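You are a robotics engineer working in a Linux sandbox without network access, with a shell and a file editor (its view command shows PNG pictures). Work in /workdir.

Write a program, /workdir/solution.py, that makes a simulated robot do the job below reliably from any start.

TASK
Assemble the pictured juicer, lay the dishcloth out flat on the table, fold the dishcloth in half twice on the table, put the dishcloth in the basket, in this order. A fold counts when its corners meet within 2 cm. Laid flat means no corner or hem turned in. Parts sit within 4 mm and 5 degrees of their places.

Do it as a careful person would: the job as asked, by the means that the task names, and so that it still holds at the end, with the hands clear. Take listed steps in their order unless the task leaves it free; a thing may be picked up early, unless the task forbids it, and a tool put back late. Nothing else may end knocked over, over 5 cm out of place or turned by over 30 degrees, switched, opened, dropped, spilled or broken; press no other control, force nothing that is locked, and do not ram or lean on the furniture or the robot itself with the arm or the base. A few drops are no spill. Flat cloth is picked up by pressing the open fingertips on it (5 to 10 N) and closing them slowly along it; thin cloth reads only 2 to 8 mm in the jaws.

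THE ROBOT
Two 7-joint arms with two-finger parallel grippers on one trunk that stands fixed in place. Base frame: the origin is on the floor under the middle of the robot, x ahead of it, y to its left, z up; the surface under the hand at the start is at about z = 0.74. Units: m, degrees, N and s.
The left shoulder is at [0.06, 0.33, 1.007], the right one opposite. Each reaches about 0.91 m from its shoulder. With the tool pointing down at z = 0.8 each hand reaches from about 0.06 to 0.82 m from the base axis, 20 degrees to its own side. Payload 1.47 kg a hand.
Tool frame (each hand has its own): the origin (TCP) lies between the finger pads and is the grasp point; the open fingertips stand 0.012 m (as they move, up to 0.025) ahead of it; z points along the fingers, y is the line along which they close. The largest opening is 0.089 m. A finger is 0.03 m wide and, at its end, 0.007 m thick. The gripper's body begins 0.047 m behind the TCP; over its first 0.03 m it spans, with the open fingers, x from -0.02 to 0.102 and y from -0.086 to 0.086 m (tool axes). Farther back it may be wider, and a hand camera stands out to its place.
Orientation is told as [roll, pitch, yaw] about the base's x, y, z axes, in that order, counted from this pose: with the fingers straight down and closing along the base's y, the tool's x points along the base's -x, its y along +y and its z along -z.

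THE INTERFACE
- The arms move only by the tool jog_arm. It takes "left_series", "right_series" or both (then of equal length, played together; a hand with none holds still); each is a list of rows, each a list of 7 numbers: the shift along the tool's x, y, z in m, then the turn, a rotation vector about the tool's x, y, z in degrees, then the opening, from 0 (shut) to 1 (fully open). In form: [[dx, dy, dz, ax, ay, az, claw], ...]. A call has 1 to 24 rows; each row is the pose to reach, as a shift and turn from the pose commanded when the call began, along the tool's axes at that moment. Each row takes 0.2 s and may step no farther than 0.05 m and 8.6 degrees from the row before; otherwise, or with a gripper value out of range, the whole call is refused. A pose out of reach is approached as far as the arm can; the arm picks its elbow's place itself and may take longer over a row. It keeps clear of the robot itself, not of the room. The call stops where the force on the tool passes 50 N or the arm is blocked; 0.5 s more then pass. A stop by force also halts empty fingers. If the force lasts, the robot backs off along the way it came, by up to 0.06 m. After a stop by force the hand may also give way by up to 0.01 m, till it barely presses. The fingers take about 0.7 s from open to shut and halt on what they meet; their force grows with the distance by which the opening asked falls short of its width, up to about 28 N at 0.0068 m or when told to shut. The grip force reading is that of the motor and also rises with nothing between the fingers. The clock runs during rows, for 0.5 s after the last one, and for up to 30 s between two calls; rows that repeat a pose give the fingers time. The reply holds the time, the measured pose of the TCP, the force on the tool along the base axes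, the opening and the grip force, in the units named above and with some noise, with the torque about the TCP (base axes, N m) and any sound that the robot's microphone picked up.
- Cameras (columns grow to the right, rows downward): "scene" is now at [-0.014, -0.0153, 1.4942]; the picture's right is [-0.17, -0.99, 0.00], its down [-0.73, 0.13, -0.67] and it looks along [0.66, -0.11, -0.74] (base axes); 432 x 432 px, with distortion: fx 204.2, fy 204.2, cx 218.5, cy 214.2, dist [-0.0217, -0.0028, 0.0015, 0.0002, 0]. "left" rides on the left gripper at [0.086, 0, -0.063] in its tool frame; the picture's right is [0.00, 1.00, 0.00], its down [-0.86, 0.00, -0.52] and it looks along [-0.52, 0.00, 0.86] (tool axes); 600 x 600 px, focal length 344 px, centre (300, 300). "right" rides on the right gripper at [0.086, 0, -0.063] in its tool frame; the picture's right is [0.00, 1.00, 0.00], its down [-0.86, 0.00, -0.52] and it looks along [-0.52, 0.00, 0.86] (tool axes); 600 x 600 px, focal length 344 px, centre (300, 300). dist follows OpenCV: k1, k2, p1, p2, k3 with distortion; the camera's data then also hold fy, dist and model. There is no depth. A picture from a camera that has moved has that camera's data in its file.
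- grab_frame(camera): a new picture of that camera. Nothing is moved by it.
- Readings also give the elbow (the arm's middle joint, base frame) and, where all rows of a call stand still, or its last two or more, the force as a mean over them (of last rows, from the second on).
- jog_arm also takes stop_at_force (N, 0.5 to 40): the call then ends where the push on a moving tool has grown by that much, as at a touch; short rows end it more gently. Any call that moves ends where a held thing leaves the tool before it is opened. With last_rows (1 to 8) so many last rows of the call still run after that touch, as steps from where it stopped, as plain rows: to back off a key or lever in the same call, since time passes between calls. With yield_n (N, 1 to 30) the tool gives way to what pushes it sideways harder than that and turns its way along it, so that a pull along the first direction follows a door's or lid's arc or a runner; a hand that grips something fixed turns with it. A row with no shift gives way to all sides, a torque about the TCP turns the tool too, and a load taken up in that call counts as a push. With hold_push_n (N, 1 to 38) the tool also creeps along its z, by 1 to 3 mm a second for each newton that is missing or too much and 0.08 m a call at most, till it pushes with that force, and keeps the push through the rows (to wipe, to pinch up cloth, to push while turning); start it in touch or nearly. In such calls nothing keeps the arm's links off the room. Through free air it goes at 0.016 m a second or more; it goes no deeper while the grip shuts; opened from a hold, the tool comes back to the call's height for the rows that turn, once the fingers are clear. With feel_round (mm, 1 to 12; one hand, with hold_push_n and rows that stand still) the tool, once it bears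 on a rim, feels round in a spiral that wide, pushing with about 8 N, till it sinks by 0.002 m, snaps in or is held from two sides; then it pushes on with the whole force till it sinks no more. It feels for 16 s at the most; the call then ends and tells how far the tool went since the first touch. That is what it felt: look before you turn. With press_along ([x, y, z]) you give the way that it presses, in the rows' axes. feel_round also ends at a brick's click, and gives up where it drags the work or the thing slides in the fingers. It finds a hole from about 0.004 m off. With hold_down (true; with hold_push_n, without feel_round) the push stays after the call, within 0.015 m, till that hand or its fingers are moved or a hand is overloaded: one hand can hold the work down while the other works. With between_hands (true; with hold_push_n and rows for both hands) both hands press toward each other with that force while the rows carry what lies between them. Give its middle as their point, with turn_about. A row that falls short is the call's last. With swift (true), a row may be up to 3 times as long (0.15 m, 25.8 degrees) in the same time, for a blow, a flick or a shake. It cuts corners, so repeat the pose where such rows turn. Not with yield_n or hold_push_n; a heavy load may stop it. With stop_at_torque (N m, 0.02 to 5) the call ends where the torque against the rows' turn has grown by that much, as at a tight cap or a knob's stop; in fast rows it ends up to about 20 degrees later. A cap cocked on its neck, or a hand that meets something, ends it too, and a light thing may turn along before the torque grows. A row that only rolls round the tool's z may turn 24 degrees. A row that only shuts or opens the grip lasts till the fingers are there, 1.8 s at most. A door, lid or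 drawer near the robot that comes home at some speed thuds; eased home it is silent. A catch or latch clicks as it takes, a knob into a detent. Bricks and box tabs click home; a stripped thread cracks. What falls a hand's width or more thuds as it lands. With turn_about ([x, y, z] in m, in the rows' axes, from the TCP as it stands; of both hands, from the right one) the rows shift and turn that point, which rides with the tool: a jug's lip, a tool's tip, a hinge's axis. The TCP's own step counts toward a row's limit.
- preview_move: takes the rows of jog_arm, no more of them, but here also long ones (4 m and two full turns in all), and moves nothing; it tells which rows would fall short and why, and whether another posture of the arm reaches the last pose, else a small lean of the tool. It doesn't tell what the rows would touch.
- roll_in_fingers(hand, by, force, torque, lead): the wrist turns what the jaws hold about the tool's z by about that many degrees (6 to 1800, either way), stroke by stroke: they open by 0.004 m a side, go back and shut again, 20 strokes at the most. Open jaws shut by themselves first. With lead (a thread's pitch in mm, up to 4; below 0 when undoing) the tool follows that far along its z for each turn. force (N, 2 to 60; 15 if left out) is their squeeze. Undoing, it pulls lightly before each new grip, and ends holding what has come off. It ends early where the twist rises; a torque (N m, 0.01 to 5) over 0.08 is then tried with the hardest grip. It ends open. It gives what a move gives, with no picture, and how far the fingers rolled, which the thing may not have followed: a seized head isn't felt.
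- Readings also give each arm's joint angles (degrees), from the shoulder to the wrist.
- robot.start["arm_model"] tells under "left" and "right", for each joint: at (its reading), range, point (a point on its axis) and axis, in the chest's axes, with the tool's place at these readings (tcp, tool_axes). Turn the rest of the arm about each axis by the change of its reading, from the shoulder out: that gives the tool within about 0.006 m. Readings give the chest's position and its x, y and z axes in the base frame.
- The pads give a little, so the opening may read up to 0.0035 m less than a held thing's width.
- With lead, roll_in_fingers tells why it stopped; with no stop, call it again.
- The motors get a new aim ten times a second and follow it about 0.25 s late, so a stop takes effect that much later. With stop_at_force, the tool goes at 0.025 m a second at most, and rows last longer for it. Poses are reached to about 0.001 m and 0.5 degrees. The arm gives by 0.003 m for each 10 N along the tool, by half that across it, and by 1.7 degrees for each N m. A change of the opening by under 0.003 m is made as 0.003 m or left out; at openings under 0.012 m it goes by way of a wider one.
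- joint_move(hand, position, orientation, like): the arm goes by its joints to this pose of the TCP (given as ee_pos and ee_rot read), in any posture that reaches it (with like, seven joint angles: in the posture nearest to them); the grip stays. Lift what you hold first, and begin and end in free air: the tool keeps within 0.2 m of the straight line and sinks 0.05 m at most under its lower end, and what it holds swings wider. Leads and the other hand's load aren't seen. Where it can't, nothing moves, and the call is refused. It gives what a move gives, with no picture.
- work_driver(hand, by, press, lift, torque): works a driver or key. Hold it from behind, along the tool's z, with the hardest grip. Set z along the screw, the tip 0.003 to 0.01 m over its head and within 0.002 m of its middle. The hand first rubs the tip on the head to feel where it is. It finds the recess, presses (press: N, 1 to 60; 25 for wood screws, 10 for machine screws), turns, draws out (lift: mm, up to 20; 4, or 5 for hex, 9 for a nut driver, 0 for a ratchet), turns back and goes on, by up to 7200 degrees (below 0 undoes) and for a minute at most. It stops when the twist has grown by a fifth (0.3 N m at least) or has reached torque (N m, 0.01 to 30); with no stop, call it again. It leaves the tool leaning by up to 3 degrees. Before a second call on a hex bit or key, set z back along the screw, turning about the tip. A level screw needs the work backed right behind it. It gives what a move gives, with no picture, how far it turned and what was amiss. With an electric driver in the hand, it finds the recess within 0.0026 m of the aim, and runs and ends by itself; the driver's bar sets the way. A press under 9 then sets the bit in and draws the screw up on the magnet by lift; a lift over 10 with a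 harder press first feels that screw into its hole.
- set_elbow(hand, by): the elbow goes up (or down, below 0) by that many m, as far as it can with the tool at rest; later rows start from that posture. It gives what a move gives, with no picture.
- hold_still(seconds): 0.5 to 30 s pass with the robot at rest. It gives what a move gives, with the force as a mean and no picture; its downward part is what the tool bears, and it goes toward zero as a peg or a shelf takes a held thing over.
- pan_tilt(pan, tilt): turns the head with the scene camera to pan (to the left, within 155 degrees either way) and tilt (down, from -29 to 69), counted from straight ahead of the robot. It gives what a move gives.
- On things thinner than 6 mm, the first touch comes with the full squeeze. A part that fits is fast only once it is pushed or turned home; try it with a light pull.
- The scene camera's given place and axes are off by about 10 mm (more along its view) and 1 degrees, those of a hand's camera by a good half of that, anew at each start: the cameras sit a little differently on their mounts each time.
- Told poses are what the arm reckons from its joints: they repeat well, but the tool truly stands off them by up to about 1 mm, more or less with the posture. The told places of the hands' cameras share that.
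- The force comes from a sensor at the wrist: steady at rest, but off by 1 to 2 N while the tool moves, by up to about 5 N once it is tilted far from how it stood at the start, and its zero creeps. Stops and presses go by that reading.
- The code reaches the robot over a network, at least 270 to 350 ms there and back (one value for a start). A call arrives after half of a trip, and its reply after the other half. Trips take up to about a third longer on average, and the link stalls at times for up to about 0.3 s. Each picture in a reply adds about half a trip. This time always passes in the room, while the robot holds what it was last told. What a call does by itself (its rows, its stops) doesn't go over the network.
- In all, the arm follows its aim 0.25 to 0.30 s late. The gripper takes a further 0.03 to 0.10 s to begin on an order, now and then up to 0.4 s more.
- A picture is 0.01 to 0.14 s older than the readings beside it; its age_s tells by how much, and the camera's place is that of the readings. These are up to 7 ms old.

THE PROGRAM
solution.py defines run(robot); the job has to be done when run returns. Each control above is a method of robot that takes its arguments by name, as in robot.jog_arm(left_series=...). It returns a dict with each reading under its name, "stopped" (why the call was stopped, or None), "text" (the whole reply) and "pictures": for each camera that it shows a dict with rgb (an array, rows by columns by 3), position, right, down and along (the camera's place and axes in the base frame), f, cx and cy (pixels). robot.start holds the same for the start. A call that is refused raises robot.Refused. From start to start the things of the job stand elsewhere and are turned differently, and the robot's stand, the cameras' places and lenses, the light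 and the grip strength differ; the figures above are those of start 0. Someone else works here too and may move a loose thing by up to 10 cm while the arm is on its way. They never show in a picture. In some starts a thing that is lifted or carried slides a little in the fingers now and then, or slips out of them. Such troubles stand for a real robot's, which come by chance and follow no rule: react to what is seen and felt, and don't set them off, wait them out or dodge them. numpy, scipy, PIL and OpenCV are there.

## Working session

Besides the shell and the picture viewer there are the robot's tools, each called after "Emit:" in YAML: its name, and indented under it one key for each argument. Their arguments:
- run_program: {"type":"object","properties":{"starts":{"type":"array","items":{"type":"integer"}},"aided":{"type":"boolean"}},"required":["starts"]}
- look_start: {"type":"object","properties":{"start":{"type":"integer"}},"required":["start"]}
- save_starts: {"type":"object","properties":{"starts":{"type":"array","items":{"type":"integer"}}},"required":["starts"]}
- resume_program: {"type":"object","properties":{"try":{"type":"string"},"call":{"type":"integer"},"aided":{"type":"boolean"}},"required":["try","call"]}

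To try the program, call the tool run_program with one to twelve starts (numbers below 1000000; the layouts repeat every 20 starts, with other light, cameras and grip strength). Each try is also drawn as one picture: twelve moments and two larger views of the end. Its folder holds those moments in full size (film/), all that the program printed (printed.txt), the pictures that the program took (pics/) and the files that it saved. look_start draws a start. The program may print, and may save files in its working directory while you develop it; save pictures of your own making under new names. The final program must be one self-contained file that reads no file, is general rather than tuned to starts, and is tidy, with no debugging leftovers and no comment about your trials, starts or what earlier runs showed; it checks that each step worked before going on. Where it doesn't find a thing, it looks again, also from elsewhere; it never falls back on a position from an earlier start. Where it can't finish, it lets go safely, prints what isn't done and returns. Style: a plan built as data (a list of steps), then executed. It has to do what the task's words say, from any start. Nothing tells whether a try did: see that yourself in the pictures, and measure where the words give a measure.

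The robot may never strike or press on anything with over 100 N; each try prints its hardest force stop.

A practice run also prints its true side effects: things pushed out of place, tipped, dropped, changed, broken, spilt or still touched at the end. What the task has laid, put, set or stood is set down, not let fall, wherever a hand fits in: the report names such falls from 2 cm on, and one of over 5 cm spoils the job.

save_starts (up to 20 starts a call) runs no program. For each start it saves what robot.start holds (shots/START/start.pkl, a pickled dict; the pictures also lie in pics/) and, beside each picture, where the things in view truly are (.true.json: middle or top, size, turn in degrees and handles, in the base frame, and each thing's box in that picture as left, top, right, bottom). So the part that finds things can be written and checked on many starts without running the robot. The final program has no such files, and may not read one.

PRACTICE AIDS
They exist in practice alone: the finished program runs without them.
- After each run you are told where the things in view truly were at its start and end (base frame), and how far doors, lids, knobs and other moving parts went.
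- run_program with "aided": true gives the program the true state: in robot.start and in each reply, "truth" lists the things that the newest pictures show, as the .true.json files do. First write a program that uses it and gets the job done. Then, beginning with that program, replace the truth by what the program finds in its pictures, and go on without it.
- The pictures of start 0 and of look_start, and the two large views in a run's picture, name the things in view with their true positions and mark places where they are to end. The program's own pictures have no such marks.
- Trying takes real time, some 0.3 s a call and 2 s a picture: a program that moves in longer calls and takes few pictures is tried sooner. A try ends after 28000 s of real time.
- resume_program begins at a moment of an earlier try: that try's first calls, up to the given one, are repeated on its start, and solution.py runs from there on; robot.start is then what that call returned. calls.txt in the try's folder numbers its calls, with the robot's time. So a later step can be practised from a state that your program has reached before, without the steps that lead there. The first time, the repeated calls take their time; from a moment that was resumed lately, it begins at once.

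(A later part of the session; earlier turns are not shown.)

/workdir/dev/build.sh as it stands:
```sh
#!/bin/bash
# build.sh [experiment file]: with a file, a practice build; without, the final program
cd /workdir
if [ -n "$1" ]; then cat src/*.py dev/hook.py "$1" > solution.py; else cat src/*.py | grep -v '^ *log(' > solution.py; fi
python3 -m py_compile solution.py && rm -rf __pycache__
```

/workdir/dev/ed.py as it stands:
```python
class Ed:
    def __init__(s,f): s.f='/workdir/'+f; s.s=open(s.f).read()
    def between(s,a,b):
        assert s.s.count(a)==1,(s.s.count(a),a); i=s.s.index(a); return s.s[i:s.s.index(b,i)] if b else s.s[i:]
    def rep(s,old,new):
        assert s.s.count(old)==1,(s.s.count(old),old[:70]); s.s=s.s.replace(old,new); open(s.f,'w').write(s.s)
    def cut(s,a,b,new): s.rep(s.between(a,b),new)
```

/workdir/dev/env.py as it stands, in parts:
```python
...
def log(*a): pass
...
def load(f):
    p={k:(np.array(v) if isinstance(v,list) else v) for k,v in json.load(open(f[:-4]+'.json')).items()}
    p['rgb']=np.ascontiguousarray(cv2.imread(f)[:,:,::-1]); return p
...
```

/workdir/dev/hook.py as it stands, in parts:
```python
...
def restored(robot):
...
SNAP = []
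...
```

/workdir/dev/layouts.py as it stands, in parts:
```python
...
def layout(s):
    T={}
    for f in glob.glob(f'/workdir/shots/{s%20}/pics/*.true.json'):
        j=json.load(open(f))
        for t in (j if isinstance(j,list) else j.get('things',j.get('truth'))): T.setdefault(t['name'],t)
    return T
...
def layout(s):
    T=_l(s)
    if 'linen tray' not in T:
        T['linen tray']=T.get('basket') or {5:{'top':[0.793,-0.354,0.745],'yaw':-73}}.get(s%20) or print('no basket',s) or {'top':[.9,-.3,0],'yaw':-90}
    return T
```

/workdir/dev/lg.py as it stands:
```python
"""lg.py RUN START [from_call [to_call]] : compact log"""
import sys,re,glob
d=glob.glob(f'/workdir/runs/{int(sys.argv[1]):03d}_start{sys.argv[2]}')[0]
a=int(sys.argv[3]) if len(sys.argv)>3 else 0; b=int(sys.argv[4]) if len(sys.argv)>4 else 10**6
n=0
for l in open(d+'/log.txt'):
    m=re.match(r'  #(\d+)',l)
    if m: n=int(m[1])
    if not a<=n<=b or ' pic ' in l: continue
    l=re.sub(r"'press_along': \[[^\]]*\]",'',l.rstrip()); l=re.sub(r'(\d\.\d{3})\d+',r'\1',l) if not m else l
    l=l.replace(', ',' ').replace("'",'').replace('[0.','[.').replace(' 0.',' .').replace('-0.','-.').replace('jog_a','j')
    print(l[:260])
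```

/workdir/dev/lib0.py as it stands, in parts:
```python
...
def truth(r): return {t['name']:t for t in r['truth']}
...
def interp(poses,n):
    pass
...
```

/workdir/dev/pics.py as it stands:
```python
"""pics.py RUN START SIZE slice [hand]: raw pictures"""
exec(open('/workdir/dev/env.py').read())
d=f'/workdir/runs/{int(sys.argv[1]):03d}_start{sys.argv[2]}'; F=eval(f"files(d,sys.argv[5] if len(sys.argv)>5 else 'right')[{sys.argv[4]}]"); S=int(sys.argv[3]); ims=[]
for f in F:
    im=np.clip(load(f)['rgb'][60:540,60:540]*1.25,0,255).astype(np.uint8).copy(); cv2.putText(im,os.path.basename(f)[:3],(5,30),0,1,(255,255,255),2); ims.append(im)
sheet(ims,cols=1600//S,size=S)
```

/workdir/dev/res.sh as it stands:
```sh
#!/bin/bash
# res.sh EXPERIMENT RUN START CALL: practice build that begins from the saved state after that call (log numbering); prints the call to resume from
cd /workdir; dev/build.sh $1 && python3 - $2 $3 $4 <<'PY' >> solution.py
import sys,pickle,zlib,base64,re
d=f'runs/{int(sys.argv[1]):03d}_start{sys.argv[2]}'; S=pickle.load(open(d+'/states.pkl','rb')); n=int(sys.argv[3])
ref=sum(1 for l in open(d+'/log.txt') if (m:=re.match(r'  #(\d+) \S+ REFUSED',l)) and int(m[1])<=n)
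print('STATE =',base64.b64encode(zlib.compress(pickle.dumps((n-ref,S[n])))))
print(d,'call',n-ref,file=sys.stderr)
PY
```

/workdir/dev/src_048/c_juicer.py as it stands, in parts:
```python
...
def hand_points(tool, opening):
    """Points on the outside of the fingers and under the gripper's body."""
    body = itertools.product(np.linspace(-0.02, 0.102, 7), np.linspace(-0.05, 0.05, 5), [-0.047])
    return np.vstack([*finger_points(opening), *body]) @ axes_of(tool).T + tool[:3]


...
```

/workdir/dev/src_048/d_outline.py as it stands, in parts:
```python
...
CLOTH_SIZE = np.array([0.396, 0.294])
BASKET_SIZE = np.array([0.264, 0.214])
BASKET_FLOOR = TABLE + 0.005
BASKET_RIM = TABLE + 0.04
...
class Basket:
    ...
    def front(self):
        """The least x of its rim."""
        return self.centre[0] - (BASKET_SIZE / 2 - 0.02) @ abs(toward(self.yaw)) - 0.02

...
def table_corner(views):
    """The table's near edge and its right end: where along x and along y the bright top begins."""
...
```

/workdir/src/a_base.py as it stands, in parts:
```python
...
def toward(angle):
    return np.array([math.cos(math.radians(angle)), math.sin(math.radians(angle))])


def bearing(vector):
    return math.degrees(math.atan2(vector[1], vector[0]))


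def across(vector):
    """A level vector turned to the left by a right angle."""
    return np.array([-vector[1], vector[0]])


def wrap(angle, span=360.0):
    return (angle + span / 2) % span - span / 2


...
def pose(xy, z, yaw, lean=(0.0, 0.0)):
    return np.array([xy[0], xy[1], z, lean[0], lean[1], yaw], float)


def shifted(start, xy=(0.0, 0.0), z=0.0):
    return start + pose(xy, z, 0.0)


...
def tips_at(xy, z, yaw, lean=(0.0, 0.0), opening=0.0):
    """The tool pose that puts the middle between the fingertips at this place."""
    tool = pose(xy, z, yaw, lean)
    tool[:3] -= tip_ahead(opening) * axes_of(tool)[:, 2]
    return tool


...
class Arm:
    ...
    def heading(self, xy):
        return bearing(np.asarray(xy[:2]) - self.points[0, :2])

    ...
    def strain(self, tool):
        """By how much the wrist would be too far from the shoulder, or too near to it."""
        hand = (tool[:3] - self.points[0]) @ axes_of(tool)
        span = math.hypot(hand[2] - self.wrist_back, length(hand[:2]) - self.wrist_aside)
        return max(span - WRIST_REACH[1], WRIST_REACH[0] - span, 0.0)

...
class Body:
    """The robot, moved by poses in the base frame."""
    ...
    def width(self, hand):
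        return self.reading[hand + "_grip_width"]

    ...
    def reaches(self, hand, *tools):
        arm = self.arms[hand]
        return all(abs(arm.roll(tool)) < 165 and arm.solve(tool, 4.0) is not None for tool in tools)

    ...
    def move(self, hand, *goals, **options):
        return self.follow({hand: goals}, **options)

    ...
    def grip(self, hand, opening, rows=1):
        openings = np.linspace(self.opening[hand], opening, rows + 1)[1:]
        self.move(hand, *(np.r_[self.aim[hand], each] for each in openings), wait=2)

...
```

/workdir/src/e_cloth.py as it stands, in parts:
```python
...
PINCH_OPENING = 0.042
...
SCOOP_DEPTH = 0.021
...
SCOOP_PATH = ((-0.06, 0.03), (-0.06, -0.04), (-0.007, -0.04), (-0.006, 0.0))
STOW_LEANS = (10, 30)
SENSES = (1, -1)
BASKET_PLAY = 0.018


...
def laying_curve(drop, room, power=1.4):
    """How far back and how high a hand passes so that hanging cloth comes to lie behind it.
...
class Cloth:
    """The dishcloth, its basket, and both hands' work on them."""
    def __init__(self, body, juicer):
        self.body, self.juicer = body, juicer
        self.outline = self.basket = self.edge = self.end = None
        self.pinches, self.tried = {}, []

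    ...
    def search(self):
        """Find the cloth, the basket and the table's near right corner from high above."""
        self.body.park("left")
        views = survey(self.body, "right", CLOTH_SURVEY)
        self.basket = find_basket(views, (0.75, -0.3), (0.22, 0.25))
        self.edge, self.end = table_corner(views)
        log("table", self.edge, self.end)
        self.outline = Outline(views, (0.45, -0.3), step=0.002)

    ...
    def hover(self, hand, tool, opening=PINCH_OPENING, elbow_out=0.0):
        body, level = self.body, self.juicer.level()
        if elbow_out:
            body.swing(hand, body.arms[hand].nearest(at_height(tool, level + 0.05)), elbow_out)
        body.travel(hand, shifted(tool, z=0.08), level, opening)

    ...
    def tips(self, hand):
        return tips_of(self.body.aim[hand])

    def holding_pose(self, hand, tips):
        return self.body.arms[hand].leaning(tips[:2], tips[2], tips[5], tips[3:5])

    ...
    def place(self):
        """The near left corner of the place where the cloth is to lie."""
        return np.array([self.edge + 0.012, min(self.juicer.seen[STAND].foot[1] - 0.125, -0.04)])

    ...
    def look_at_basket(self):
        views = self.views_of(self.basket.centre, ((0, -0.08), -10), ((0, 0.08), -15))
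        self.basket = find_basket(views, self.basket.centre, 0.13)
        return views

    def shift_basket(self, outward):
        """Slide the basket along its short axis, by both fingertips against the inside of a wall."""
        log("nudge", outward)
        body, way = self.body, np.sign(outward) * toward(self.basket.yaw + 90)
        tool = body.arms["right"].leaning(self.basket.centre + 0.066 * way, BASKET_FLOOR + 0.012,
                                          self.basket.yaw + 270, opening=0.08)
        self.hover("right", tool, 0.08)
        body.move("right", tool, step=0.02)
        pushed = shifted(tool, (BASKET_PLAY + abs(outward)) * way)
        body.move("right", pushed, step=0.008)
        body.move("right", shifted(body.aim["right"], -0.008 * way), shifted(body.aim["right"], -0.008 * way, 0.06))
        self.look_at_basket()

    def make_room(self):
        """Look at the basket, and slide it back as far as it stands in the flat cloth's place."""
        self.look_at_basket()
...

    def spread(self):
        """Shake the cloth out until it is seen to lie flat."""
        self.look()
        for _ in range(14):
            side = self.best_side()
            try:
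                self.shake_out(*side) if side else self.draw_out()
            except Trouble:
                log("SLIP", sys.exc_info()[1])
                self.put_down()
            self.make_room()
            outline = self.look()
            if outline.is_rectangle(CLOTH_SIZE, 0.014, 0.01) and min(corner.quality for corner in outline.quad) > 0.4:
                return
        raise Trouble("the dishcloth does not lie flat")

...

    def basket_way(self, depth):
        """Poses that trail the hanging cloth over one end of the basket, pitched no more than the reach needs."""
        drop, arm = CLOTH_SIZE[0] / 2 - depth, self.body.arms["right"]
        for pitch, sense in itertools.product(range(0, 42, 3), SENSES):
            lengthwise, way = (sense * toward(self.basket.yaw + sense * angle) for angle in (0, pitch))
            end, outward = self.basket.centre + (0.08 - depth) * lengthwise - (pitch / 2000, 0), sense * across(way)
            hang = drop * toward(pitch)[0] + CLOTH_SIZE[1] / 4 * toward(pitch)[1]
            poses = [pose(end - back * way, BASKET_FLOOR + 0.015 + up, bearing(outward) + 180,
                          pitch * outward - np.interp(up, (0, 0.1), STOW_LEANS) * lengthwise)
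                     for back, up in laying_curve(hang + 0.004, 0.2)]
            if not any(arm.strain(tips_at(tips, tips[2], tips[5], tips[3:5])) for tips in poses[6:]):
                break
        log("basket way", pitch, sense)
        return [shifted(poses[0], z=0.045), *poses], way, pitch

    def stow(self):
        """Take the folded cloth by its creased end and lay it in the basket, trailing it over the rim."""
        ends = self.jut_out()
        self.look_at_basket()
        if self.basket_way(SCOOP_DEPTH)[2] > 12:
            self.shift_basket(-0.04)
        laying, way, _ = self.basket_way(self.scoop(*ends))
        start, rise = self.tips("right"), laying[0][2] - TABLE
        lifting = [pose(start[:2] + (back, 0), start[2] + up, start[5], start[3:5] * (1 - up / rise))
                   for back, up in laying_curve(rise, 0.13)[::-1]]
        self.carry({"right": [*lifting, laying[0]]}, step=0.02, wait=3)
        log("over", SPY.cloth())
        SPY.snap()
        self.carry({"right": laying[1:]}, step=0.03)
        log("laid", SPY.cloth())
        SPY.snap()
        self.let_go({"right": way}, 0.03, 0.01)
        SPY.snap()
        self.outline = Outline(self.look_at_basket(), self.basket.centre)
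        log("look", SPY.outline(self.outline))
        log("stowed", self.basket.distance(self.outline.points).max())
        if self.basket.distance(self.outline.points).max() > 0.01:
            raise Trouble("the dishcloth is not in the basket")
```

Emit:
resume_program:
  try: "048_start74"
  call: 210
  aided: true

```text
start 74: the program ran to its end; ended at 589 s after 44 calls; force stops 0; side effects: none; picture: runs/052_start74/film.png
truly, at the start (base frame, m): juicer stand middle [0.407, -0.016, 0.754], turned 102.0 degrees; juice cup middle [0.572, 0.338, 0.781], turned 15.0 degrees; pip strainer middle [0.397, 0.317, 0.757], turned -85.0 degrees; pulp sieve middle [0.581, 0.02, 0.753], turned 16.0 degrees; lemon cone middle [0.47, 0.203, 0.771], turned -85.0 degrees; dust dome middle [0.588, 0.193, 0.778], turned -85.0 degrees; lime cone middle [0.415, 0.15, 0.761], turned -85.0 degrees; dome grip middle [0.374, 0.211, 0.755], turned -85.0 degrees; dishcloth middle [0.469, -0.451, 0.752], its own corners [[0.62, -0.45, 0.741], [0.521, -0.569, 0.742], [0.386, -0.416, 0.741], [0.437, -0.276, 0.741]], 43% lying open; table top [0.685, 0.165, 0.74], turned 90.0 degrees; linen tray top [0.869, -0.412, 0.745], turned -61.0 degrees; draining tray middle [0.491, 0.257, 0.746], turned -85.0 degrees; leaflet middle [0.818, 0.065, 0.873], turned -91.0 degrees
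truly, at the end (base frame, m): juicer stand middle [0.407, -0.016, 0.754], turned 102.0 degrees; juice cup middle [0.572, 0.338, 0.781], turned 15.0 degrees; pip strainer middle [0.397, 0.317, 0.757], turned -85.0 degrees; pulp sieve middle [0.581, 0.02, 0.753], turned 16.0 degrees; lemon cone middle [0.47, 0.203, 0.771], turned -85.0 degrees; dust dome middle [0.588, 0.193, 0.778], turned -85.0 degrees; lime cone middle [0.415, 0.15, 0.761], turned -85.0 degrees; dome grip middle [0.374, 0.211, 0.755], turned -85.0 degrees; dishcloth middle [0.713, -0.38, 0.749], its own corners [[0.608, -0.338, 0.747], [0.61, -0.335, 0.762], [0.605, -0.325, 0.748], [0.606, -0.337, 0.749]], 27% lying open; table top [0.685, 0.165, 0.74], turned 90.0 degrees; linen tray top [0.716, -0.382, 0.745], turned -60.0 degrees; basket middle [0.716, -0.382, 0.76], turned -60.0 degrees
```

```bash
cd /workdir && python3 dev/lg.py 52 74 | cut -c1-220 | tail -32; python3 dev/f3.py 52; python3 dev/pics.py 52 74 400 -7:
```

```text
  #224 528.8 j 3  r [.6487 -.423 .8308] [.0 .0 -149.9] F[.3 1.0 -.6] w0.08
  #225 531.2 j 8  r [.6491 -.423 1.0871] [-.1 .0 -149.7] F[.3 .6 -.3] w0.08
  #226 533.5 joint 0  r [.7157 -.4053 1.0898] [.3 41.3 -179.7] F[.2 .4 -.9] w0.08
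  #227 535.2 j 3  r [.7158 -.4053 1.09] [.2 41.2 -179.8] F[.26 .4 -.9] w0.0887
  #229 537.7 joint 0  r [.6863 -.2449 1.0789] [.2 46.1 -179.8] F[.2 .3 -.9] w0.0887
basket .885 Basket(centre=([ .716  -.380]) yaw=-60)
  #231 540.4 j 2  r [.6863 -.2453 1.0889] [.1 46.0 -179.8] F[.1 .4 -1.2] w0.0887
  #232 542.5 joint 0  r [.6133 -.4609 1.0892] [-.1 41.3 -179.9] F[.2 .5 -.8] w0.0887
  #234 544.8 joint 0  r [.5827 -.2999 1.0792] [.3 46.2 -179.8] F[.4 .2 -1.0] w0.0887
basket .913 Basket(centre=([ .718  -.381]) yaw=-60)
basket way 6 1
  #236 550.3 j 16  r [.247 -.5397 .8104] [-45.2 -.2 91.5] F[.3 .4 -1.0] w0.0853
  #238 554.6 j 15  r [.3007 -.5393 .7799] [-44.7 .0 91.4] F[.2 .3 -1.1] w0.0853
  #239 558.0 j 13  r [.2632 -.54 .7607] [-45.4 .2 91.5] F[2.61 .9 6.54] w0.0061
scooped .006 (CLOTH [[.444 -.464 .744] [.443 -.471 .756] [.454 -.47 .744] [.442 -.462 .745]] .26 .767)
basket way 6 1
  #241 564.1 j 24  r [.4085 -.5401 .9786] [-3.8 -.3 91.4] F[.0 .7 -.5] w0.0043
  #242 569.6 j 23  r [.6303 -.2812 .9962] [-25.3 8.2 -145.8] F[-.06 1.3 .03] w0.0043
over (CLOTH [[.595 -.302 .797] [.576 -.279 .808] [.59 -.281 .791] [.592 -.285 .797]] .08 1.0)
  #244 574.5 j 18  r [.7449 -.4379 .7862] [-10.0 6.9 -144.6] F[-.2 1.6 2.1] w0.0043
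laid (CLOTH [[.608 -.339 .747] [.61 -.335 .762] [.605 -.325 .748] [.607 -.337 .749]] .23 .791)
  #246 577.1 j 7  r [.7593 -.4581 .7855] [-9.9 6.9 -144.6] F[.0 1.0 .3] w0.0304
  #247 579.2 j 3  r [.7574 -.4581 .8454] [-9.5 7.2 -144.5] F[.2 .8 .5] w0.0304
released (CLOTH [[.608 -.338 .747] [.61 -.335 .762] [.605 -.325 .748] [.606 -.337 .749]] .27 .767)
  #249 582.2 j 8  r [.6505 -.4381 1.0885] [-9.9 6.8 -144.6] F[.5 .9 -.5] w0.0304
  #250 584.6 joint 0  r [.6149 -.4614 1.0898] [-.1 41.0 -180.0] F[.1 .5 -.9] w0.0304
  #251 586.5 j 3  r [.6149 -.4615 1.0898] [-.1 41.1 180.0] F[.17 .39 -.82] w0.0887
  #253 588.7 joint 0  r [.5852 -.3015 1.0797] [.1 46.0 179.8] F[.0 .3 -.5] w0.0887
basket .849 Basket(centre=([ .717  -.382]) yaw=-60)
look (OUT area .029 whole 1 size .203 .150 [(0.606 -.326 .62) (0.706 -.501 .49) (0.834 -.427 .64) (0.736 -.257 .79)] (CLOTH [[.608 -.338 .747] [.61 -.335 .762] [.605 -.325 .748] [.606 -.337 .749]] .27 .767))
stowed -.026
wall 299 sim 588.7
74 F2 [-9 -3] [5 2] [8 5] [-4 -6] D19 z[2 3 5 16] | pitch 6 1 | sc [-8 -3] [2 3] [4 5] [3 -4] D16 | pitch 6 1 | IN [-9 2] [4 -1] [2 -3] [2 2] D18 z[3 2 4 17]
```

View /workdir/v/m.png

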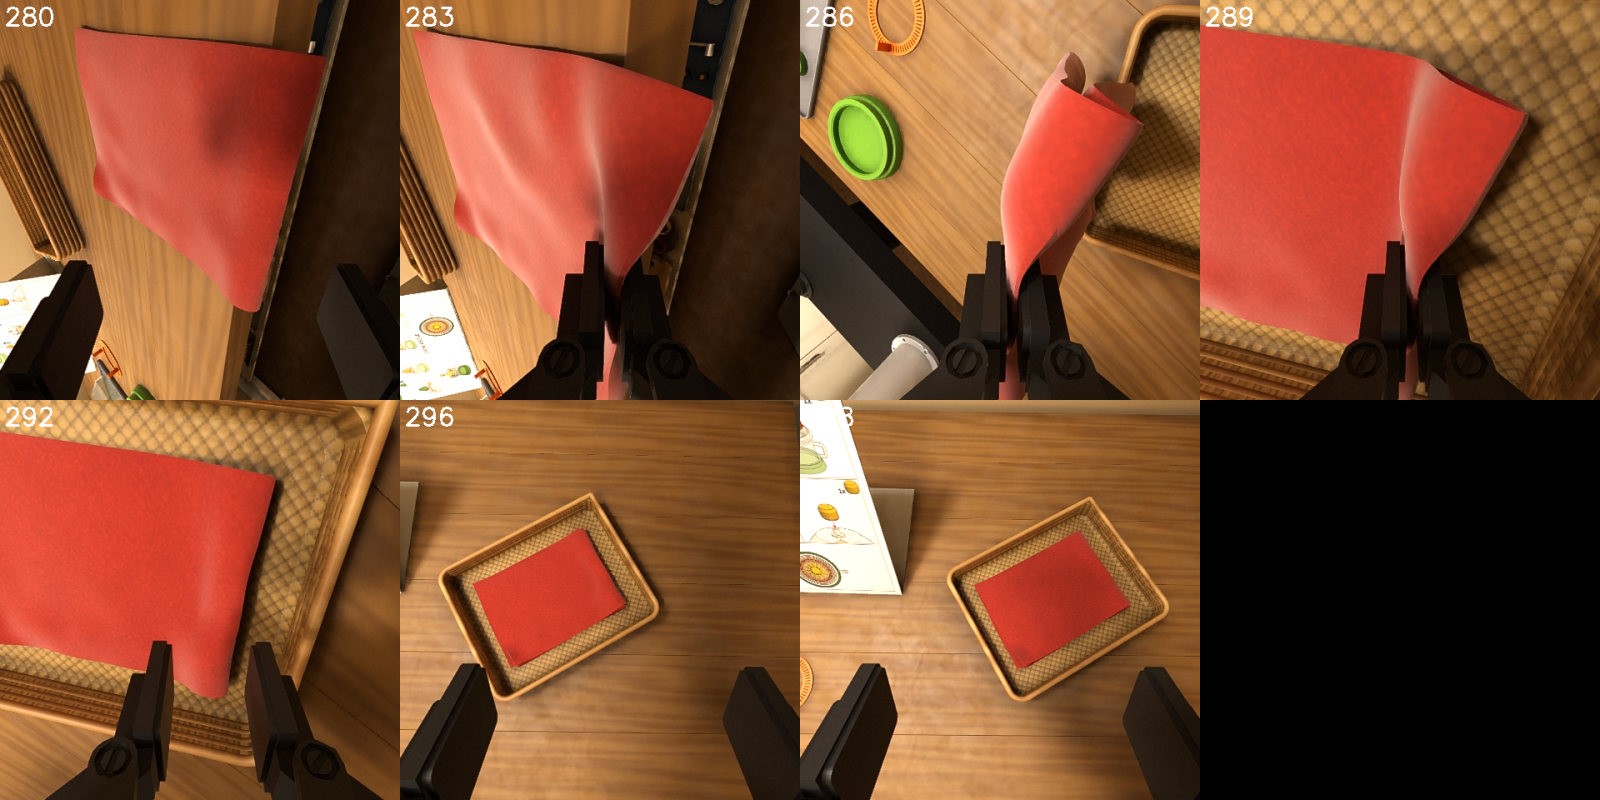

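```bash
cd /workdir
cat > /tmp/e5.py <<'EOF'
exec(open('/workdir/dev/ed.py').read())
E=Ed('src/e_cloth.py')
E.cut('''    def shift_basket(self''','''    def spread(''','''    def move_basket(self, goal):
        """Take the basket by the long side of its rim that leads the way, and slide it to a new place."""
        log("nudge", goal)
        body, side = self.body, np.sign(goal.centre[0] - self.basket.centre[0]) * (BASKET_SIZE[1] / 2 - 0.004)
        start, end = (pose(each.centre + side * toward(each.yaw + 90), BASKET_RIM - 0.014, each.yaw + 180)
                      for each in (self.basket, goal))
        tool = self.holding_pose("right", start)
        self.hover("right", tool)
        if not body.move("right", shifted(tool, z=0.03), tool, stop_at_force=6):
            body.grip("right", 0, rows=4)
            log("rim", body.width("right"))
            body.move("right", tool + end - start, step=0.006)
            body.grip("right", PINCH_OPENING, rows=3)
        body.move("right", shifted(body.aim["right"], z=0.06))
        self.look_at_basket()

    def make_room(self):
        """Look at the basket, and slide it back as far as it stands in the flat cloth's place."""
        self.look_at_basket()
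        lack = self.place()[0] + CLOTH_SIZE[1] + 0.04 - self.basket.front()
        if lack > 0.01:
            self.move_basket(replace(self.basket, centre=self.basket.centre + (lack, 0)))

''')
E.cut('''    def basket_way(self''','''    def stow(''','''    def basket_way(self, depth):
        """Poses that trail the hanging cloth over the basket's left end, pitched no more than the reach needs.

        The fingers lean toward the cloth's free end, so that its layers are bent little and keep together.
        """
        drop, arm = CLOTH_SIZE[0] / 2 - depth, self.body.arms["right"]
        for pitch in range(0, 27, 3):
            lengthwise, way = (toward(self.basket.yaw + angle) for angle in (0, pitch))
            end = self.basket.centre + (0.08 - depth) * lengthwise - (pitch / 2000, 0)
            hang = drop * toward(pitch)[0] + CLOTH_SIZE[1] / 4 * toward(pitch)[1]
            poses = [pose(end - back * way, BASKET_FLOOR + 0.015 + up, bearing(way) + 270,
                          pitch * across(way) - np.interp(up, (0, 0.1), STOW_LEANS) * lengthwise)
                     for back, up in laying_curve(hang + 0.004, 0.2)]
            if not any(arm.strain(tips_at(tips, tips[2], tips[5], tips[3:5])) for tips in poses[6:]):
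                break
        log("basket way", pitch, 1)
        return [shifted(poses[0], z=0.045), *poses], way, pitch

    def fetch_basket(self):
        """Look at the basket, and draw it a little nearer and straighter if it is hard to reach."""
        self.look_at_basket()
        if self.basket_way(SCOOP_DEPTH)[2] > 9:
            home = self.basket_home
            self.move_basket(Basket(home.centre - 0.042 * toward(self.body.arms["right"].heading(home.centre)),
                                    home.yaw + np.clip(-100 - home.yaw, -24, 0)))

''')
E.rep('''        self.look_at_basket()
        if self.basket_way(SCOOP_DEPTH)[2] > 12:
            self.shift_basket(-0.04)
''','''        self.fetch_basket()
''')
E.rep('''SENSES = (1, -1)
BASKET_PLAY = 0.018
''','')
E.rep('''        self.outline = self.basket = self.edge = self.end = None
''','''        self.outline = self.basket = self.basket_home = self.edge = self.end = None
''')
E.rep('''        self.edge, self.end = table_corner(views)
''','''        self.basket_home = self.basket_home or self.basket
        self.edge, self.end = table_corner(views)
''')
EOF
python3 /tmp/e5.py; cat > dev/t_stow.py <<'EOF'
exec(open('/workdir/dev/env.py').read())
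exec(open('/workdir/dev/layouts.py').read())
class R: pass
for s in range(20):
    r=R(); r.start=pickle.load(open(f'/workdir/shots/{s}/start.pkl','rb')); b=Body(r); C=Cloth(b,None)
    T=layout(s); t=T['linen tray']; B=Basket(np.array((t.get('centre') or t['top'])[:2]),wrap(t['yaw']+90,180)-90)
    if s==1: B=Basket(np.array([.839,-.25]),-90)
    C.basket=C.basket_home=B; p0=C.basket_way(.021)[2]
    C.look_at_basket=lambda:None; C.move_basket=lambda g:setattr(C,'basket',g); C.fetch_basket()
    W,way,p=C.basket_way(.021); L=T.get('leaflet'); tools=[C.holding_pose('right',t) for t in W]
    ymax=max(hand_points(t,0)[:,1].max() for t in tools)
    print(s,B.centre,B.yaw,p0,p,C.basket.yaw,tools[0].round(2), b.reaches('right',*tools[::3]),'gap',L and round(L['centre'][1]-.21-ymax,3))
EOF
python3 dev/t_stow.py; grep -h "^basket " runs/048_start*/log.txt | head -0; for d in runs/048_start*; do echo $d $(grep -m2 "^basket " $d/log.txt | sed 's/Basket(centre=//') $(python3 - $d <<'EOF'
import pickle,sys
for n,tr,*_ in pickle.load(open(sys.argv[1]+'/truth.pkl','rb')):
    t=[t for t in tr if t['name']=='linen tray']
    if t: print(t[0].get('top') or t[0]['centre'],t[0]['yaw']); break
EOF
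); done
```

```text
0 [ 0.771 -0.402] -116.0 0 0 -116.0 [  0.82  -0.29   0.99  22.13  27.6  154.  ] True gap 0.071
no basket 1
1 [ 0.839 -0.25 ] -90 15 3 -100 [  0.8   -0.13   0.99  16.83  31.67 173.  ] True gap 0.103
2 [ 0.742 -0.302] -81.0 0 0 -81.0 [  0.72  -0.18   0.99  -4.69  29.63 189.  ] True gap 0.029
3 [ 0.8   -0.346] -98.0 6 6 -98.0 [  0.79  -0.22   0.99  13.13  30.   178.  ] True gap None
4 [ 0.765 -0.295] -77.0 6 6 -77.0 [  0.71  -0.18   0.99  -1.08  31.18 199.  ] True gap 0.087
5 [ 0.793 -0.354] -73.0 18 0 -97.0 [  0.77  -0.23   0.99   6.62  30.27 173.  ] True gap 0.076
6 [ 0.85  -0.393] -72.0 24 9 -96.0 [  0.78  -0.26   1.    12.12  30.31 183.  ] True gap 0.06
7 [ 0.698 -0.414] -78.0 0 0 -78.0 [  0.67  -0.29   0.99  -6.24  29.34 192.  ] True gap 0.149
8 [ 0.656 -0.336] -109.0 0 0 -109.0 [  0.7   -0.21   0.99   9.77  28.37 161.  ] True gap 0.091
9 [ 0.695 -0.234] -62.0 0 0 -62.0 [  0.63  -0.12   0.99 -14.08  26.49 208.  ] True gap 0.08
10 [ 0.768 -0.276] -102.0 0 0 -102.0 [  0.79  -0.15   0.99  12.04  30.86 168.  ] True gap 0.034
11 [ 0.706 -0.408] -86.0 0 0 -86.0 [  0.7   -0.28   0.99  -2.09  29.93 184.  ] True gap 0.021
12 [ 0.819 -0.398] -94.0 15 3 -100.0 [  0.79  -0.27   0.99  11.17  29.49 173.  ] True gap 0.04
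13 [ 0.777 -0.225] -116.0 0 0 -116.0 [  0.83  -0.11   0.99  24.65  30.39 154.  ] True gap 0.102
14 [ 0.869 -0.412] -61.0 24 24 -85.0 [  0.72  -0.31   1.    18.38  41.52 209.  ] True gap 0.131
15 [ 0.882 -0.25 ] -74.0 24 12 -98.0 [  0.81  -0.13   1.    16.15  30.55 184.  ] True gap None
16 [ 0.838 -0.242] -81.0 21 3 -100.0 [  0.8   -0.12   0.99  16.81  31.75 173.  ] True gap None
17 [ 0.811 -0.249] -94.0 9 9 -94.0 [  0.78  -0.12   1.    11.06  30.71 185.  ] True gap 0.049
18 [ 0.789 -0.352] -82.0 12 0 -100.0 [  0.77  -0.22   0.99   8.17  30.03 170.  ] True gap 0.062
19 [ 0.683 -0.265] -93.0 0 0 -93.0 [  0.69  -0.14   0.99   1.57  29.96 177.  ] True gap 0.037
runs/048_start60 basket 0.8112412095069885 ([ 0.77 , -0.403]), yaw=-117) basket 0.8546200394630432 ([ 0.772, -0.401]), yaw=-117) [0.771, -0.402, 0.745] -116.0
runs/048_start61 basket 0.7822006344795227 ([ 0.839, -0.286]), yaw=-102) basket 0.8885876536369324 ([ 0.841, -0.287]), yaw=-102) [0.839, -0.284, 0.745] -103.0
runs/048_start62 basket 0.8162436485290527 ([ 0.743, -0.304]), yaw=-81) basket 0.862483024597168 ([ 0.745, -0.302]), yaw=-81) [0.742, -0.302, 0.745] -81.0
runs/048_start63 basket 0.8009588718414307 ([ 0.8 , -0.349]), yaw=-99) basket 0.8761274814605713 ([ 0.802, -0.347]), yaw=-99) [0.8, -0.346, 0.745] -98.0
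runs/048_start64 basket 0.8174018263816833 ([ 0.764, -0.298]), yaw=-78) basket 0.875541090965271 ([ 0.766, -0.296]), yaw=-78) [0.765, -0.295, 0.745] -77.0
runs/048_start65 basket 0.8231485486030579 ([ 0.791, -0.355]), yaw=-72) basket 0.8861011266708374 ([ 0.796, -0.356]), yaw=-72) [0.793, -0.354, 0.745] -73.0
runs/048_start66 basket 0.7534624934196472 ([ 0.848, -0.394]), yaw=-72) basket 0.8957300782203674 ([ 0.853, -0.395]), yaw=-72) [0.85, -0.393, 0.745] -72.0
runs/048_start69 basket 0.880962073802948 ([ 0.695, -0.235]), yaw=-63) basket 0.853063702583313 ([ 0.697, -0.233]), yaw=-60) [0.695, -0.234, 0.745] -62.0
runs/048_start73 basket 0.8135477304458618 ([ 0.776, -0.226]), yaw=-117) basket 0.8576067090034485 ([ 0.778, -0.224]), yaw=-117) [0.777, -0.225, 0.745] -116.0
runs/048_start74 basket 0.8303067684173584 ([ 0.863, -0.409]), yaw=-60) basket 0.8971725702285767 ([ 0.868, -0.41 ]), yaw=-60) [0.869, -0.412, 0.745] -61.0
runs/048_start76 basket 0.7956777811050415 ([ 0.839, -0.244]), yaw=-81) basket 0.8874822854995728 ([ 0.841, -0.242]), yaw=-81) [0.838, -0.242, 0.745] -81.0
runs/048_start79 basket 0.8320187926292419 ([ 0.683, -0.265]), yaw=-93) basket 0.7270118594169617 ([ 0.628, -0.209]), yaw=-120) [0.683, -0.265, 0.745] -93.0
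```

```bash
cd /workdir && sed -i 's/for tips in poses\[6:\]/for tips in poses[9:]/; s/home.centre - 0.042 \*/home.centre - 0.04 */; s/np.clip(-100 - home.yaw, -24, 0)/np.clip(-100 - home.yaw, -25, 0)/' src/e_cloth.py && python3 dev/t_stow.py | grep -E "^(1|3|5|6|12|14|15|16|17|18) " ; cat > dev/x15.py <<'EOF'
def experiment(robot):
    SNAP.append('right')
    b, J, C = restored(robot); C.basket_home = C.basket
    C.stow()
EOF
dev/res.sh dev/x15.py 48 74 210
```

```text
1 [ 0.839 -0.25 ] -90 15 3 -100 [  0.8   -0.13   0.99  16.84  31.67 173.  ] True gap 0.103
3 [ 0.8   -0.346] -98.0 6 6 -98.0 [  0.79  -0.22   0.99  13.13  30.   178.  ] True gap None
5 [ 0.793 -0.354] -73.0 18 0 -98.0 [  0.77  -0.23   0.99   7.14  30.19 172.  ] True gap 0.076
6 [ 0.85  -0.393] -72.0 24 9 -97.0 [  0.79  -0.26   1.    12.65  30.09 182.  ] True gap 0.059
12 [ 0.819 -0.398] -94.0 15 3 -100.0 [  0.79  -0.27   0.99  11.17  29.49 173.  ] True gap 0.041
14 [ 0.869 -0.412] -61.0 24 24 -86.0 [  0.72  -0.31   1.    19.1   41.19 208.  ] True gap 0.13
15 [ 0.882 -0.25 ] -74.0 24 12 -99.0 [  0.81  -0.13   1.    19.56  31.09 183.  ] True gap None
16 [ 0.838 -0.242] -81.0 21 3 -100.0 [  0.8   -0.12   0.99  16.81  31.75 173.  ] True gap None
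17 [ 0.811 -0.249] -94.0 9 9 -94.0 [  0.78  -0.12   1.    11.06  30.71 185.  ] True gap 0.049
18 [ 0.789 -0.352] -82.0 12 0 -100.0 [  0.77  -0.22   0.99   8.17  30.03 170.  ] True gap 0.062runs/048_start74 call 210
```

Emit:
resume_program:
  try: "048_start74"
  call: 210
  aided: true

```text
start 74: the program ran to its end; ended at 586 s after 43 calls; force stops 0; side effects: none; picture: runs/053_start74/film.png
truly, at the start (base frame, m): juicer stand middle [0.407, -0.016, 0.754], turned 102.0 degrees; juice cup middle [0.572, 0.338, 0.781], turned 15.0 degrees; pip strainer middle [0.397, 0.317, 0.757], turned -85.0 degrees; pulp sieve middle [0.581, 0.02, 0.753], turned 16.0 degrees; lemon cone middle [0.47, 0.203, 0.771], turned -85.0 degrees; dust dome middle [0.588, 0.193, 0.778], turned -85.0 degrees; lime cone middle [0.415, 0.15, 0.761], turned -85.0 degrees; dome grip middle [0.374, 0.211, 0.755], turned -85.0 degrees; dishcloth middle [0.469, -0.451, 0.752], its own corners [[0.62, -0.45, 0.741], [0.521, -0.569, 0.742], [0.386, -0.416, 0.741], [0.437, -0.276, 0.741]], 43% lying open; table top [0.685, 0.165, 0.74], turned 90.0 degrees; linen tray top [0.869, -0.412, 0.745], turned -61.0 degrees; draining tray middle [0.491, 0.257, 0.746], turned -85.0 degrees; leaflet middle [0.818, 0.065, 0.873], turned -91.0 degrees
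truly, at the end (base frame, m): juicer stand middle [0.407, -0.016, 0.754], turned 102.0 degrees; juice cup middle [0.572, 0.338, 0.781], turned 15.0 degrees; pip strainer middle [0.397, 0.317, 0.757], turned -85.0 degrees; pulp sieve middle [0.581, 0.02, 0.753], turned 16.0 degrees; lemon cone middle [0.47, 0.203, 0.771], turned -85.0 degrees; dust dome middle [0.588, 0.193, 0.778], turned -85.0 degrees; lime cone middle [0.415, 0.15, 0.761], turned -85.0 degrees; dome grip middle [0.374, 0.211, 0.755], turned -85.0 degrees; dishcloth middle [0.822, -0.422, 0.756], its own corners [[0.742, -0.348, 0.746], [0.744, -0.346, 0.756], [0.75, -0.333, 0.746], [0.745, -0.345, 0.747]], 23% lying open; table top [0.685, 0.165, 0.74], turned 90.0 degrees; linen tray top [0.83, -0.408, 0.745], turned -85.0 degrees; basket middle [0.83, -0.408, 0.76], turned -85.0 degrees
```

```bash
cd /workdir && python3 dev/lg.py 53 74 | cut -c1-220 | tail -48; python3 dev/f3.py 53; python3 dev/pics.py 53 74 400 -5:
```

```text
  #211 491.8 j 15  r [.5596 -.5336 .8468] [.0 .0 91.3] F[.1 .6 .4] w0.0499
shows 274 1.0
  #213 494.0 j 4  r [.5597 -.533 .7756] [.0 .0 91.3] F[.3 .4 .4] w0.0499
  #214 496.8 j 10 {hold_push_n: 4} r [.56 -.533 .7661] [-.1 .0 91.3] F[-.32 .72 2.12] w0.0499
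  #215 502.4 j 24 {hold_push_n: 4} r [.356 -.5379 .7663] [-.3 .2 91.4] F[1.6 .8 3.8] w0.0505
  #216 503.6 j 2  r [.3539 -.5377 .8238] [-.1 .1 91.3] F[.5 .5 -.3] w0.0499
slid (CLOTH [[.446 -.464 .743] [.455 -.472 .756] [.46 -.469 .742] [.444 -.461 .745]] .27 .756)
jut [ .456 -.535] [ .259  -.540]
  #217 506.0 j 8  r [.3534 -.5374 1.0874] [-.1 .0 91.5] F[.3 .5 -.3] w0.0499
  #218 508.7 joint 0  r [.7662 -.4915 1.0887] [-.1 40.9 179.7] F[.0 .4 -.9] w0.0499
  #219 510.5 j 3  r [.766 -.4917 1.0892] [-.1 41.0 -179.9] F[.14 .51 -.95] w0.0887
  #221 512.4 joint 0  r [.7364 -.3324 1.0801] [.2 46.0 179.9] F[.4 .5 -1.0] w0.0887
basket .896 Basket(centre=([ .868 -.41 ]) yaw=-60)
basket way 24 1
nudge Basket(centre=([ .829 -.408 ]) yaw=np.int64(-85))
  #223 517.5 j 15  r [.7763 -.4613 .8721] [-4.6 4.0 119.8] F[.5 .2 -.6] w0.042
  #224 521.5 j 3 {stop_at_force: 6} r [.7763 -.4612 .7923] [-4.6 4.0 119.8] F[.2 .7 .0] w0.042
  #225 524.4 j 6  r [.7759 -.4613 .7922] [-4.2 4.0 119.7] F[.57 .43 .07] w0.0055
rim .005
  #226 527.7 j 12  r [.7243 -.4167 .792] [-5.3 1.9 95.2] F[1.0 .6 .3] w0.0061
  #227 530.1 j 5  r [.7239 -.4167 .7916] [-5.7 1.6 94.7] F[.24 .61 .09] w0.042
  #228 531.3 j 2  r [.7236 -.416 .8515] [-5.7 1.6 94.8] F[.0 .2 -.5] w0.042
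  #229 533.7 j 7  r [.704 -.4134 1.0898] [-5.8 1.6 94.9] F[.1 .5 -.1] w0.042
  #230 536.6 joint 0  r [.7656 -.4901 1.0899] [-.1 41.1 179.8] F[.2 .5 -1.0] w0.042
  #231 538.4 j 3  r [.7657 -.4901 1.0898] [-.1 41.1 179.8] F[.14 .5 -.97] w0.0884
  #233 540.4 joint 0  r [.7347 -.3297 1.0787] [.0 46.2 179.7] F[.4 .5 -1.3] w0.0884
basket .895 Basket(centre=([ .831 -.405]) yaw=-84)
  #235 546.9 j 19  r [.2469 -.5409 .8097] [-45.2 .1 91.6] F[.2 .3 -1.2] w0.0856
  #237 551.2 j 15  r [.301 -.5387 .7801] [-45.0 .2 91.5] F[.3 .4 -1.2] w0.0856
  #238 554.6 j 13  r [.2639 -.541 .7614] [-45.8 .2 91.2] F[2.42 1.11 6.73] w0.0061
scooped .006 (CLOTH [[.444 -.464 .744] [.443 -.471 .756] [.455 -.469 .743] [.442 -.461 .745]] .26 .767)
basket way 24 1
  #240 560.7 j 24  r [.409 -.5395 .9865] [-3.8 -.2 91.4] F[.4 .8 -.3] w0.0043
  #241 566.3 j 24  r [.7183 -.3077 .999] [-31.6 34.4 -160.2] F[-.16 1.34 -.78] w0.0043
over (CLOTH [[.733 -.273 .8] [.718 -.243 .815] [.735 -.245 .8] [.727 -.258 .804]] .09 1.01)
  #243 571.2 j 18  r [.8158 -.4722 .7835] [-7.9 30.3 -152.0] F[-.6 1.7 1.6] w0.0043
laid (CLOTH [[.735 -.328 .746] [.738 -.326 .756] [.744 -.313 .746] [.737 -.325 .747]] .2 .795)
  #245 574.0 j 7  r [.8285 -.4943 .7824] [-8.0 30.3 -152.0] F[.1 1.2 -.3] w0.0296
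  #246 575.4 j 3  r [.8282 -.4935 .8405] [-8.2 30.2 -152.1] F[-.2 1.6 -.9] w0.0296
released (CLOTH [[.742 -.348 .746] [.744 -.346 .756] [.75 -.333 .746] [.745 -.345 .747]] .23 .79)
  #248 578.3 j 8  r [.7497 -.4781 1.0895] [-8.1 30.3 -152.1] F[-.4 1.1 -.4] w0.0296
  #249 581.0 joint 0  r [.7282 -.4845 1.0896] [.2 41.2 -180.0] F[.2 .5 -.8] w0.0296
  #250 583.6 j 3  r [.7283 -.4849 1.0885] [.2 41.2 -179.9] F[.09 .48 -.92] w0.0884
  #252 585.7 joint 0  r [.6972 -.3253 1.0791] [.2 46.2 -180.0] F[.2 .5 -.8] w0.0884
basket .850 Basket(centre=([ .83  -.406]) yaw=-84)
look (OUT area .025 whole 1 size .202 .136 [(0.784 -.53 .46) (0.907 -.49 .3) (0.898 -.408 .06) (0.865 -.315 .52) (0.752 -.336 .35)] (CLOTH [[.742 -.348 .746] [.744 -.346 .756] [.75 -.333 .746] [.745 -.345 .747]] .23 .79)
stowed -.012
wall 176 sim 585.7
74 F2 [-9 -3] [5 2] [7 5] [-4 -6] D19 z[2 3 5 16] | pitch 24 1 | sc [-9 -3] [2 2] [4 5] [3 -5] D18 | pitch 24 1 | IN [-9 6] [5 -4] [2 0] [3 -2] D17 z[1 1 2 11]
```

View /workdir/v/m.png

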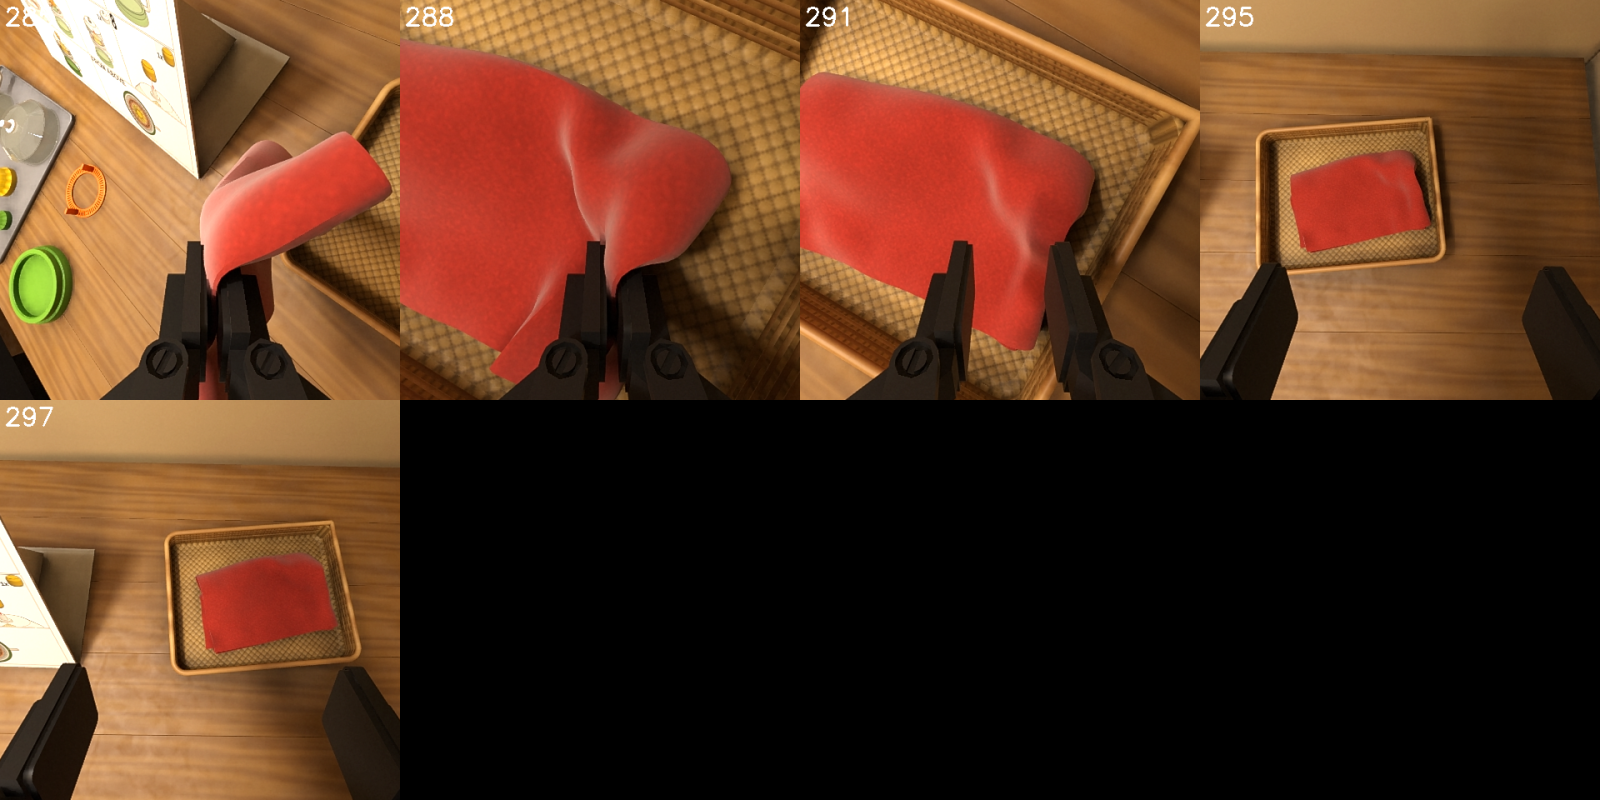

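```bash
cd /workdir && python3 - <<'EOF'
exec(open('/workdir/dev/ed.py').read())
E=Ed('src/e_cloth.py')
E.rep('''for angle in (0, pitch))''','''for angle in (0, 0.55 * pitch))''')
E.rep('''STOW_LEANS = (10, 30)''','''STOW_LEANS = (4, 30)''')
E.rep('''np.interp(up, (0, 0.1), STOW_LEANS)''','''np.interp(up, (0, 0.13), STOW_LEANS)''')
EOF
python3 dev/t_stow.py
```

```text
0 [ 0.771 -0.402] -116.0 0 0 -116.0 [  0.82  -0.29   0.99  22.13  27.6  154.  ] True gap 0.071
no basket 1
1 [ 0.839 -0.25 ] -90 15 3 -100 [  0.81  -0.13   0.99  16.83  31.58 171.65] True gap 0.103
2 [ 0.742 -0.302] -81.0 0 0 -81.0 [  0.72  -0.18   0.99  -4.69  29.63 189.  ] True gap 0.029
3 [ 0.8   -0.346] -98.0 6 6 -98.0 [  0.8   -0.22   0.99  16.07  30.21 175.3 ] True gap None
4 [ 0.765 -0.295] -77.0 6 6 -77.0 [  0.72  -0.17   0.99  -0.99  30.92 196.3 ] True gap 0.087
5 [ 0.793 -0.354] -73.0 15 0 -98.0 [  0.77  -0.23   0.99   7.14  30.19 172.  ] True gap 0.076
6 [ 0.85  -0.393] -72.0 24 9 -97.0 [  0.8   -0.26   1.    15.63  29.78 177.95] True gap 0.057
7 [ 0.698 -0.414] -78.0 0 0 -78.0 [  0.67  -0.29   0.99  -6.24  29.34 192.  ] True gap 0.149
8 [ 0.656 -0.336] -109.0 0 0 -109.0 [  0.7   -0.21   0.99   9.77  28.37 161.  ] True gap 0.091
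9 [ 0.695 -0.234] -62.0 0 0 -62.0 [  0.63  -0.12   0.99 -14.08  26.49 208.  ] True gap 0.08
10 [ 0.768 -0.276] -102.0 0 0 -102.0 [  0.79  -0.15   0.99  12.04  30.86 168.  ] True gap 0.034
11 [ 0.706 -0.408] -86.0 0 0 -86.0 [  0.7   -0.28   0.99  -2.09  29.93 184.  ] True gap 0.021
12 [ 0.819 -0.398] -94.0 12 3 -100.0 [  0.79  -0.27   0.99  14.15  29.72 171.65] True gap 0.041
13 [ 0.777 -0.225] -116.0 0 0 -116.0 [  0.83  -0.11   0.99  24.65  30.39 154.  ] True gap 0.102
14 [ 0.869 -0.412] -61.0 24 18 -86.0 [  0.77  -0.29   1.    15.38  34.25 193.9 ] True gap 0.114
15 [ 0.882 -0.25 ] -74.0 24 12 -99.0 [  0.83  -0.13   1.    22.46  30.75 177.6 ] True gap None
16 [ 0.838 -0.242] -81.0 18 3 -100.0 [  0.81  -0.12   0.99  16.81  31.66 171.65] True gap None
17 [ 0.811 -0.249] -94.0 9 9 -94.0 [  0.79  -0.12   1.    13.96  30.94 180.95] True gap 0.049
18 [ 0.789 -0.352] -82.0 9 9 -82.0 [  0.75  -0.23   1.     4.6   31.72 192.95] True gap 0.055
19 [ 0.683 -0.265] -93.0 0 0 -93.0 [  0.69  -0.14   0.99   1.57  29.96 177.  ] True gap 0.037
```

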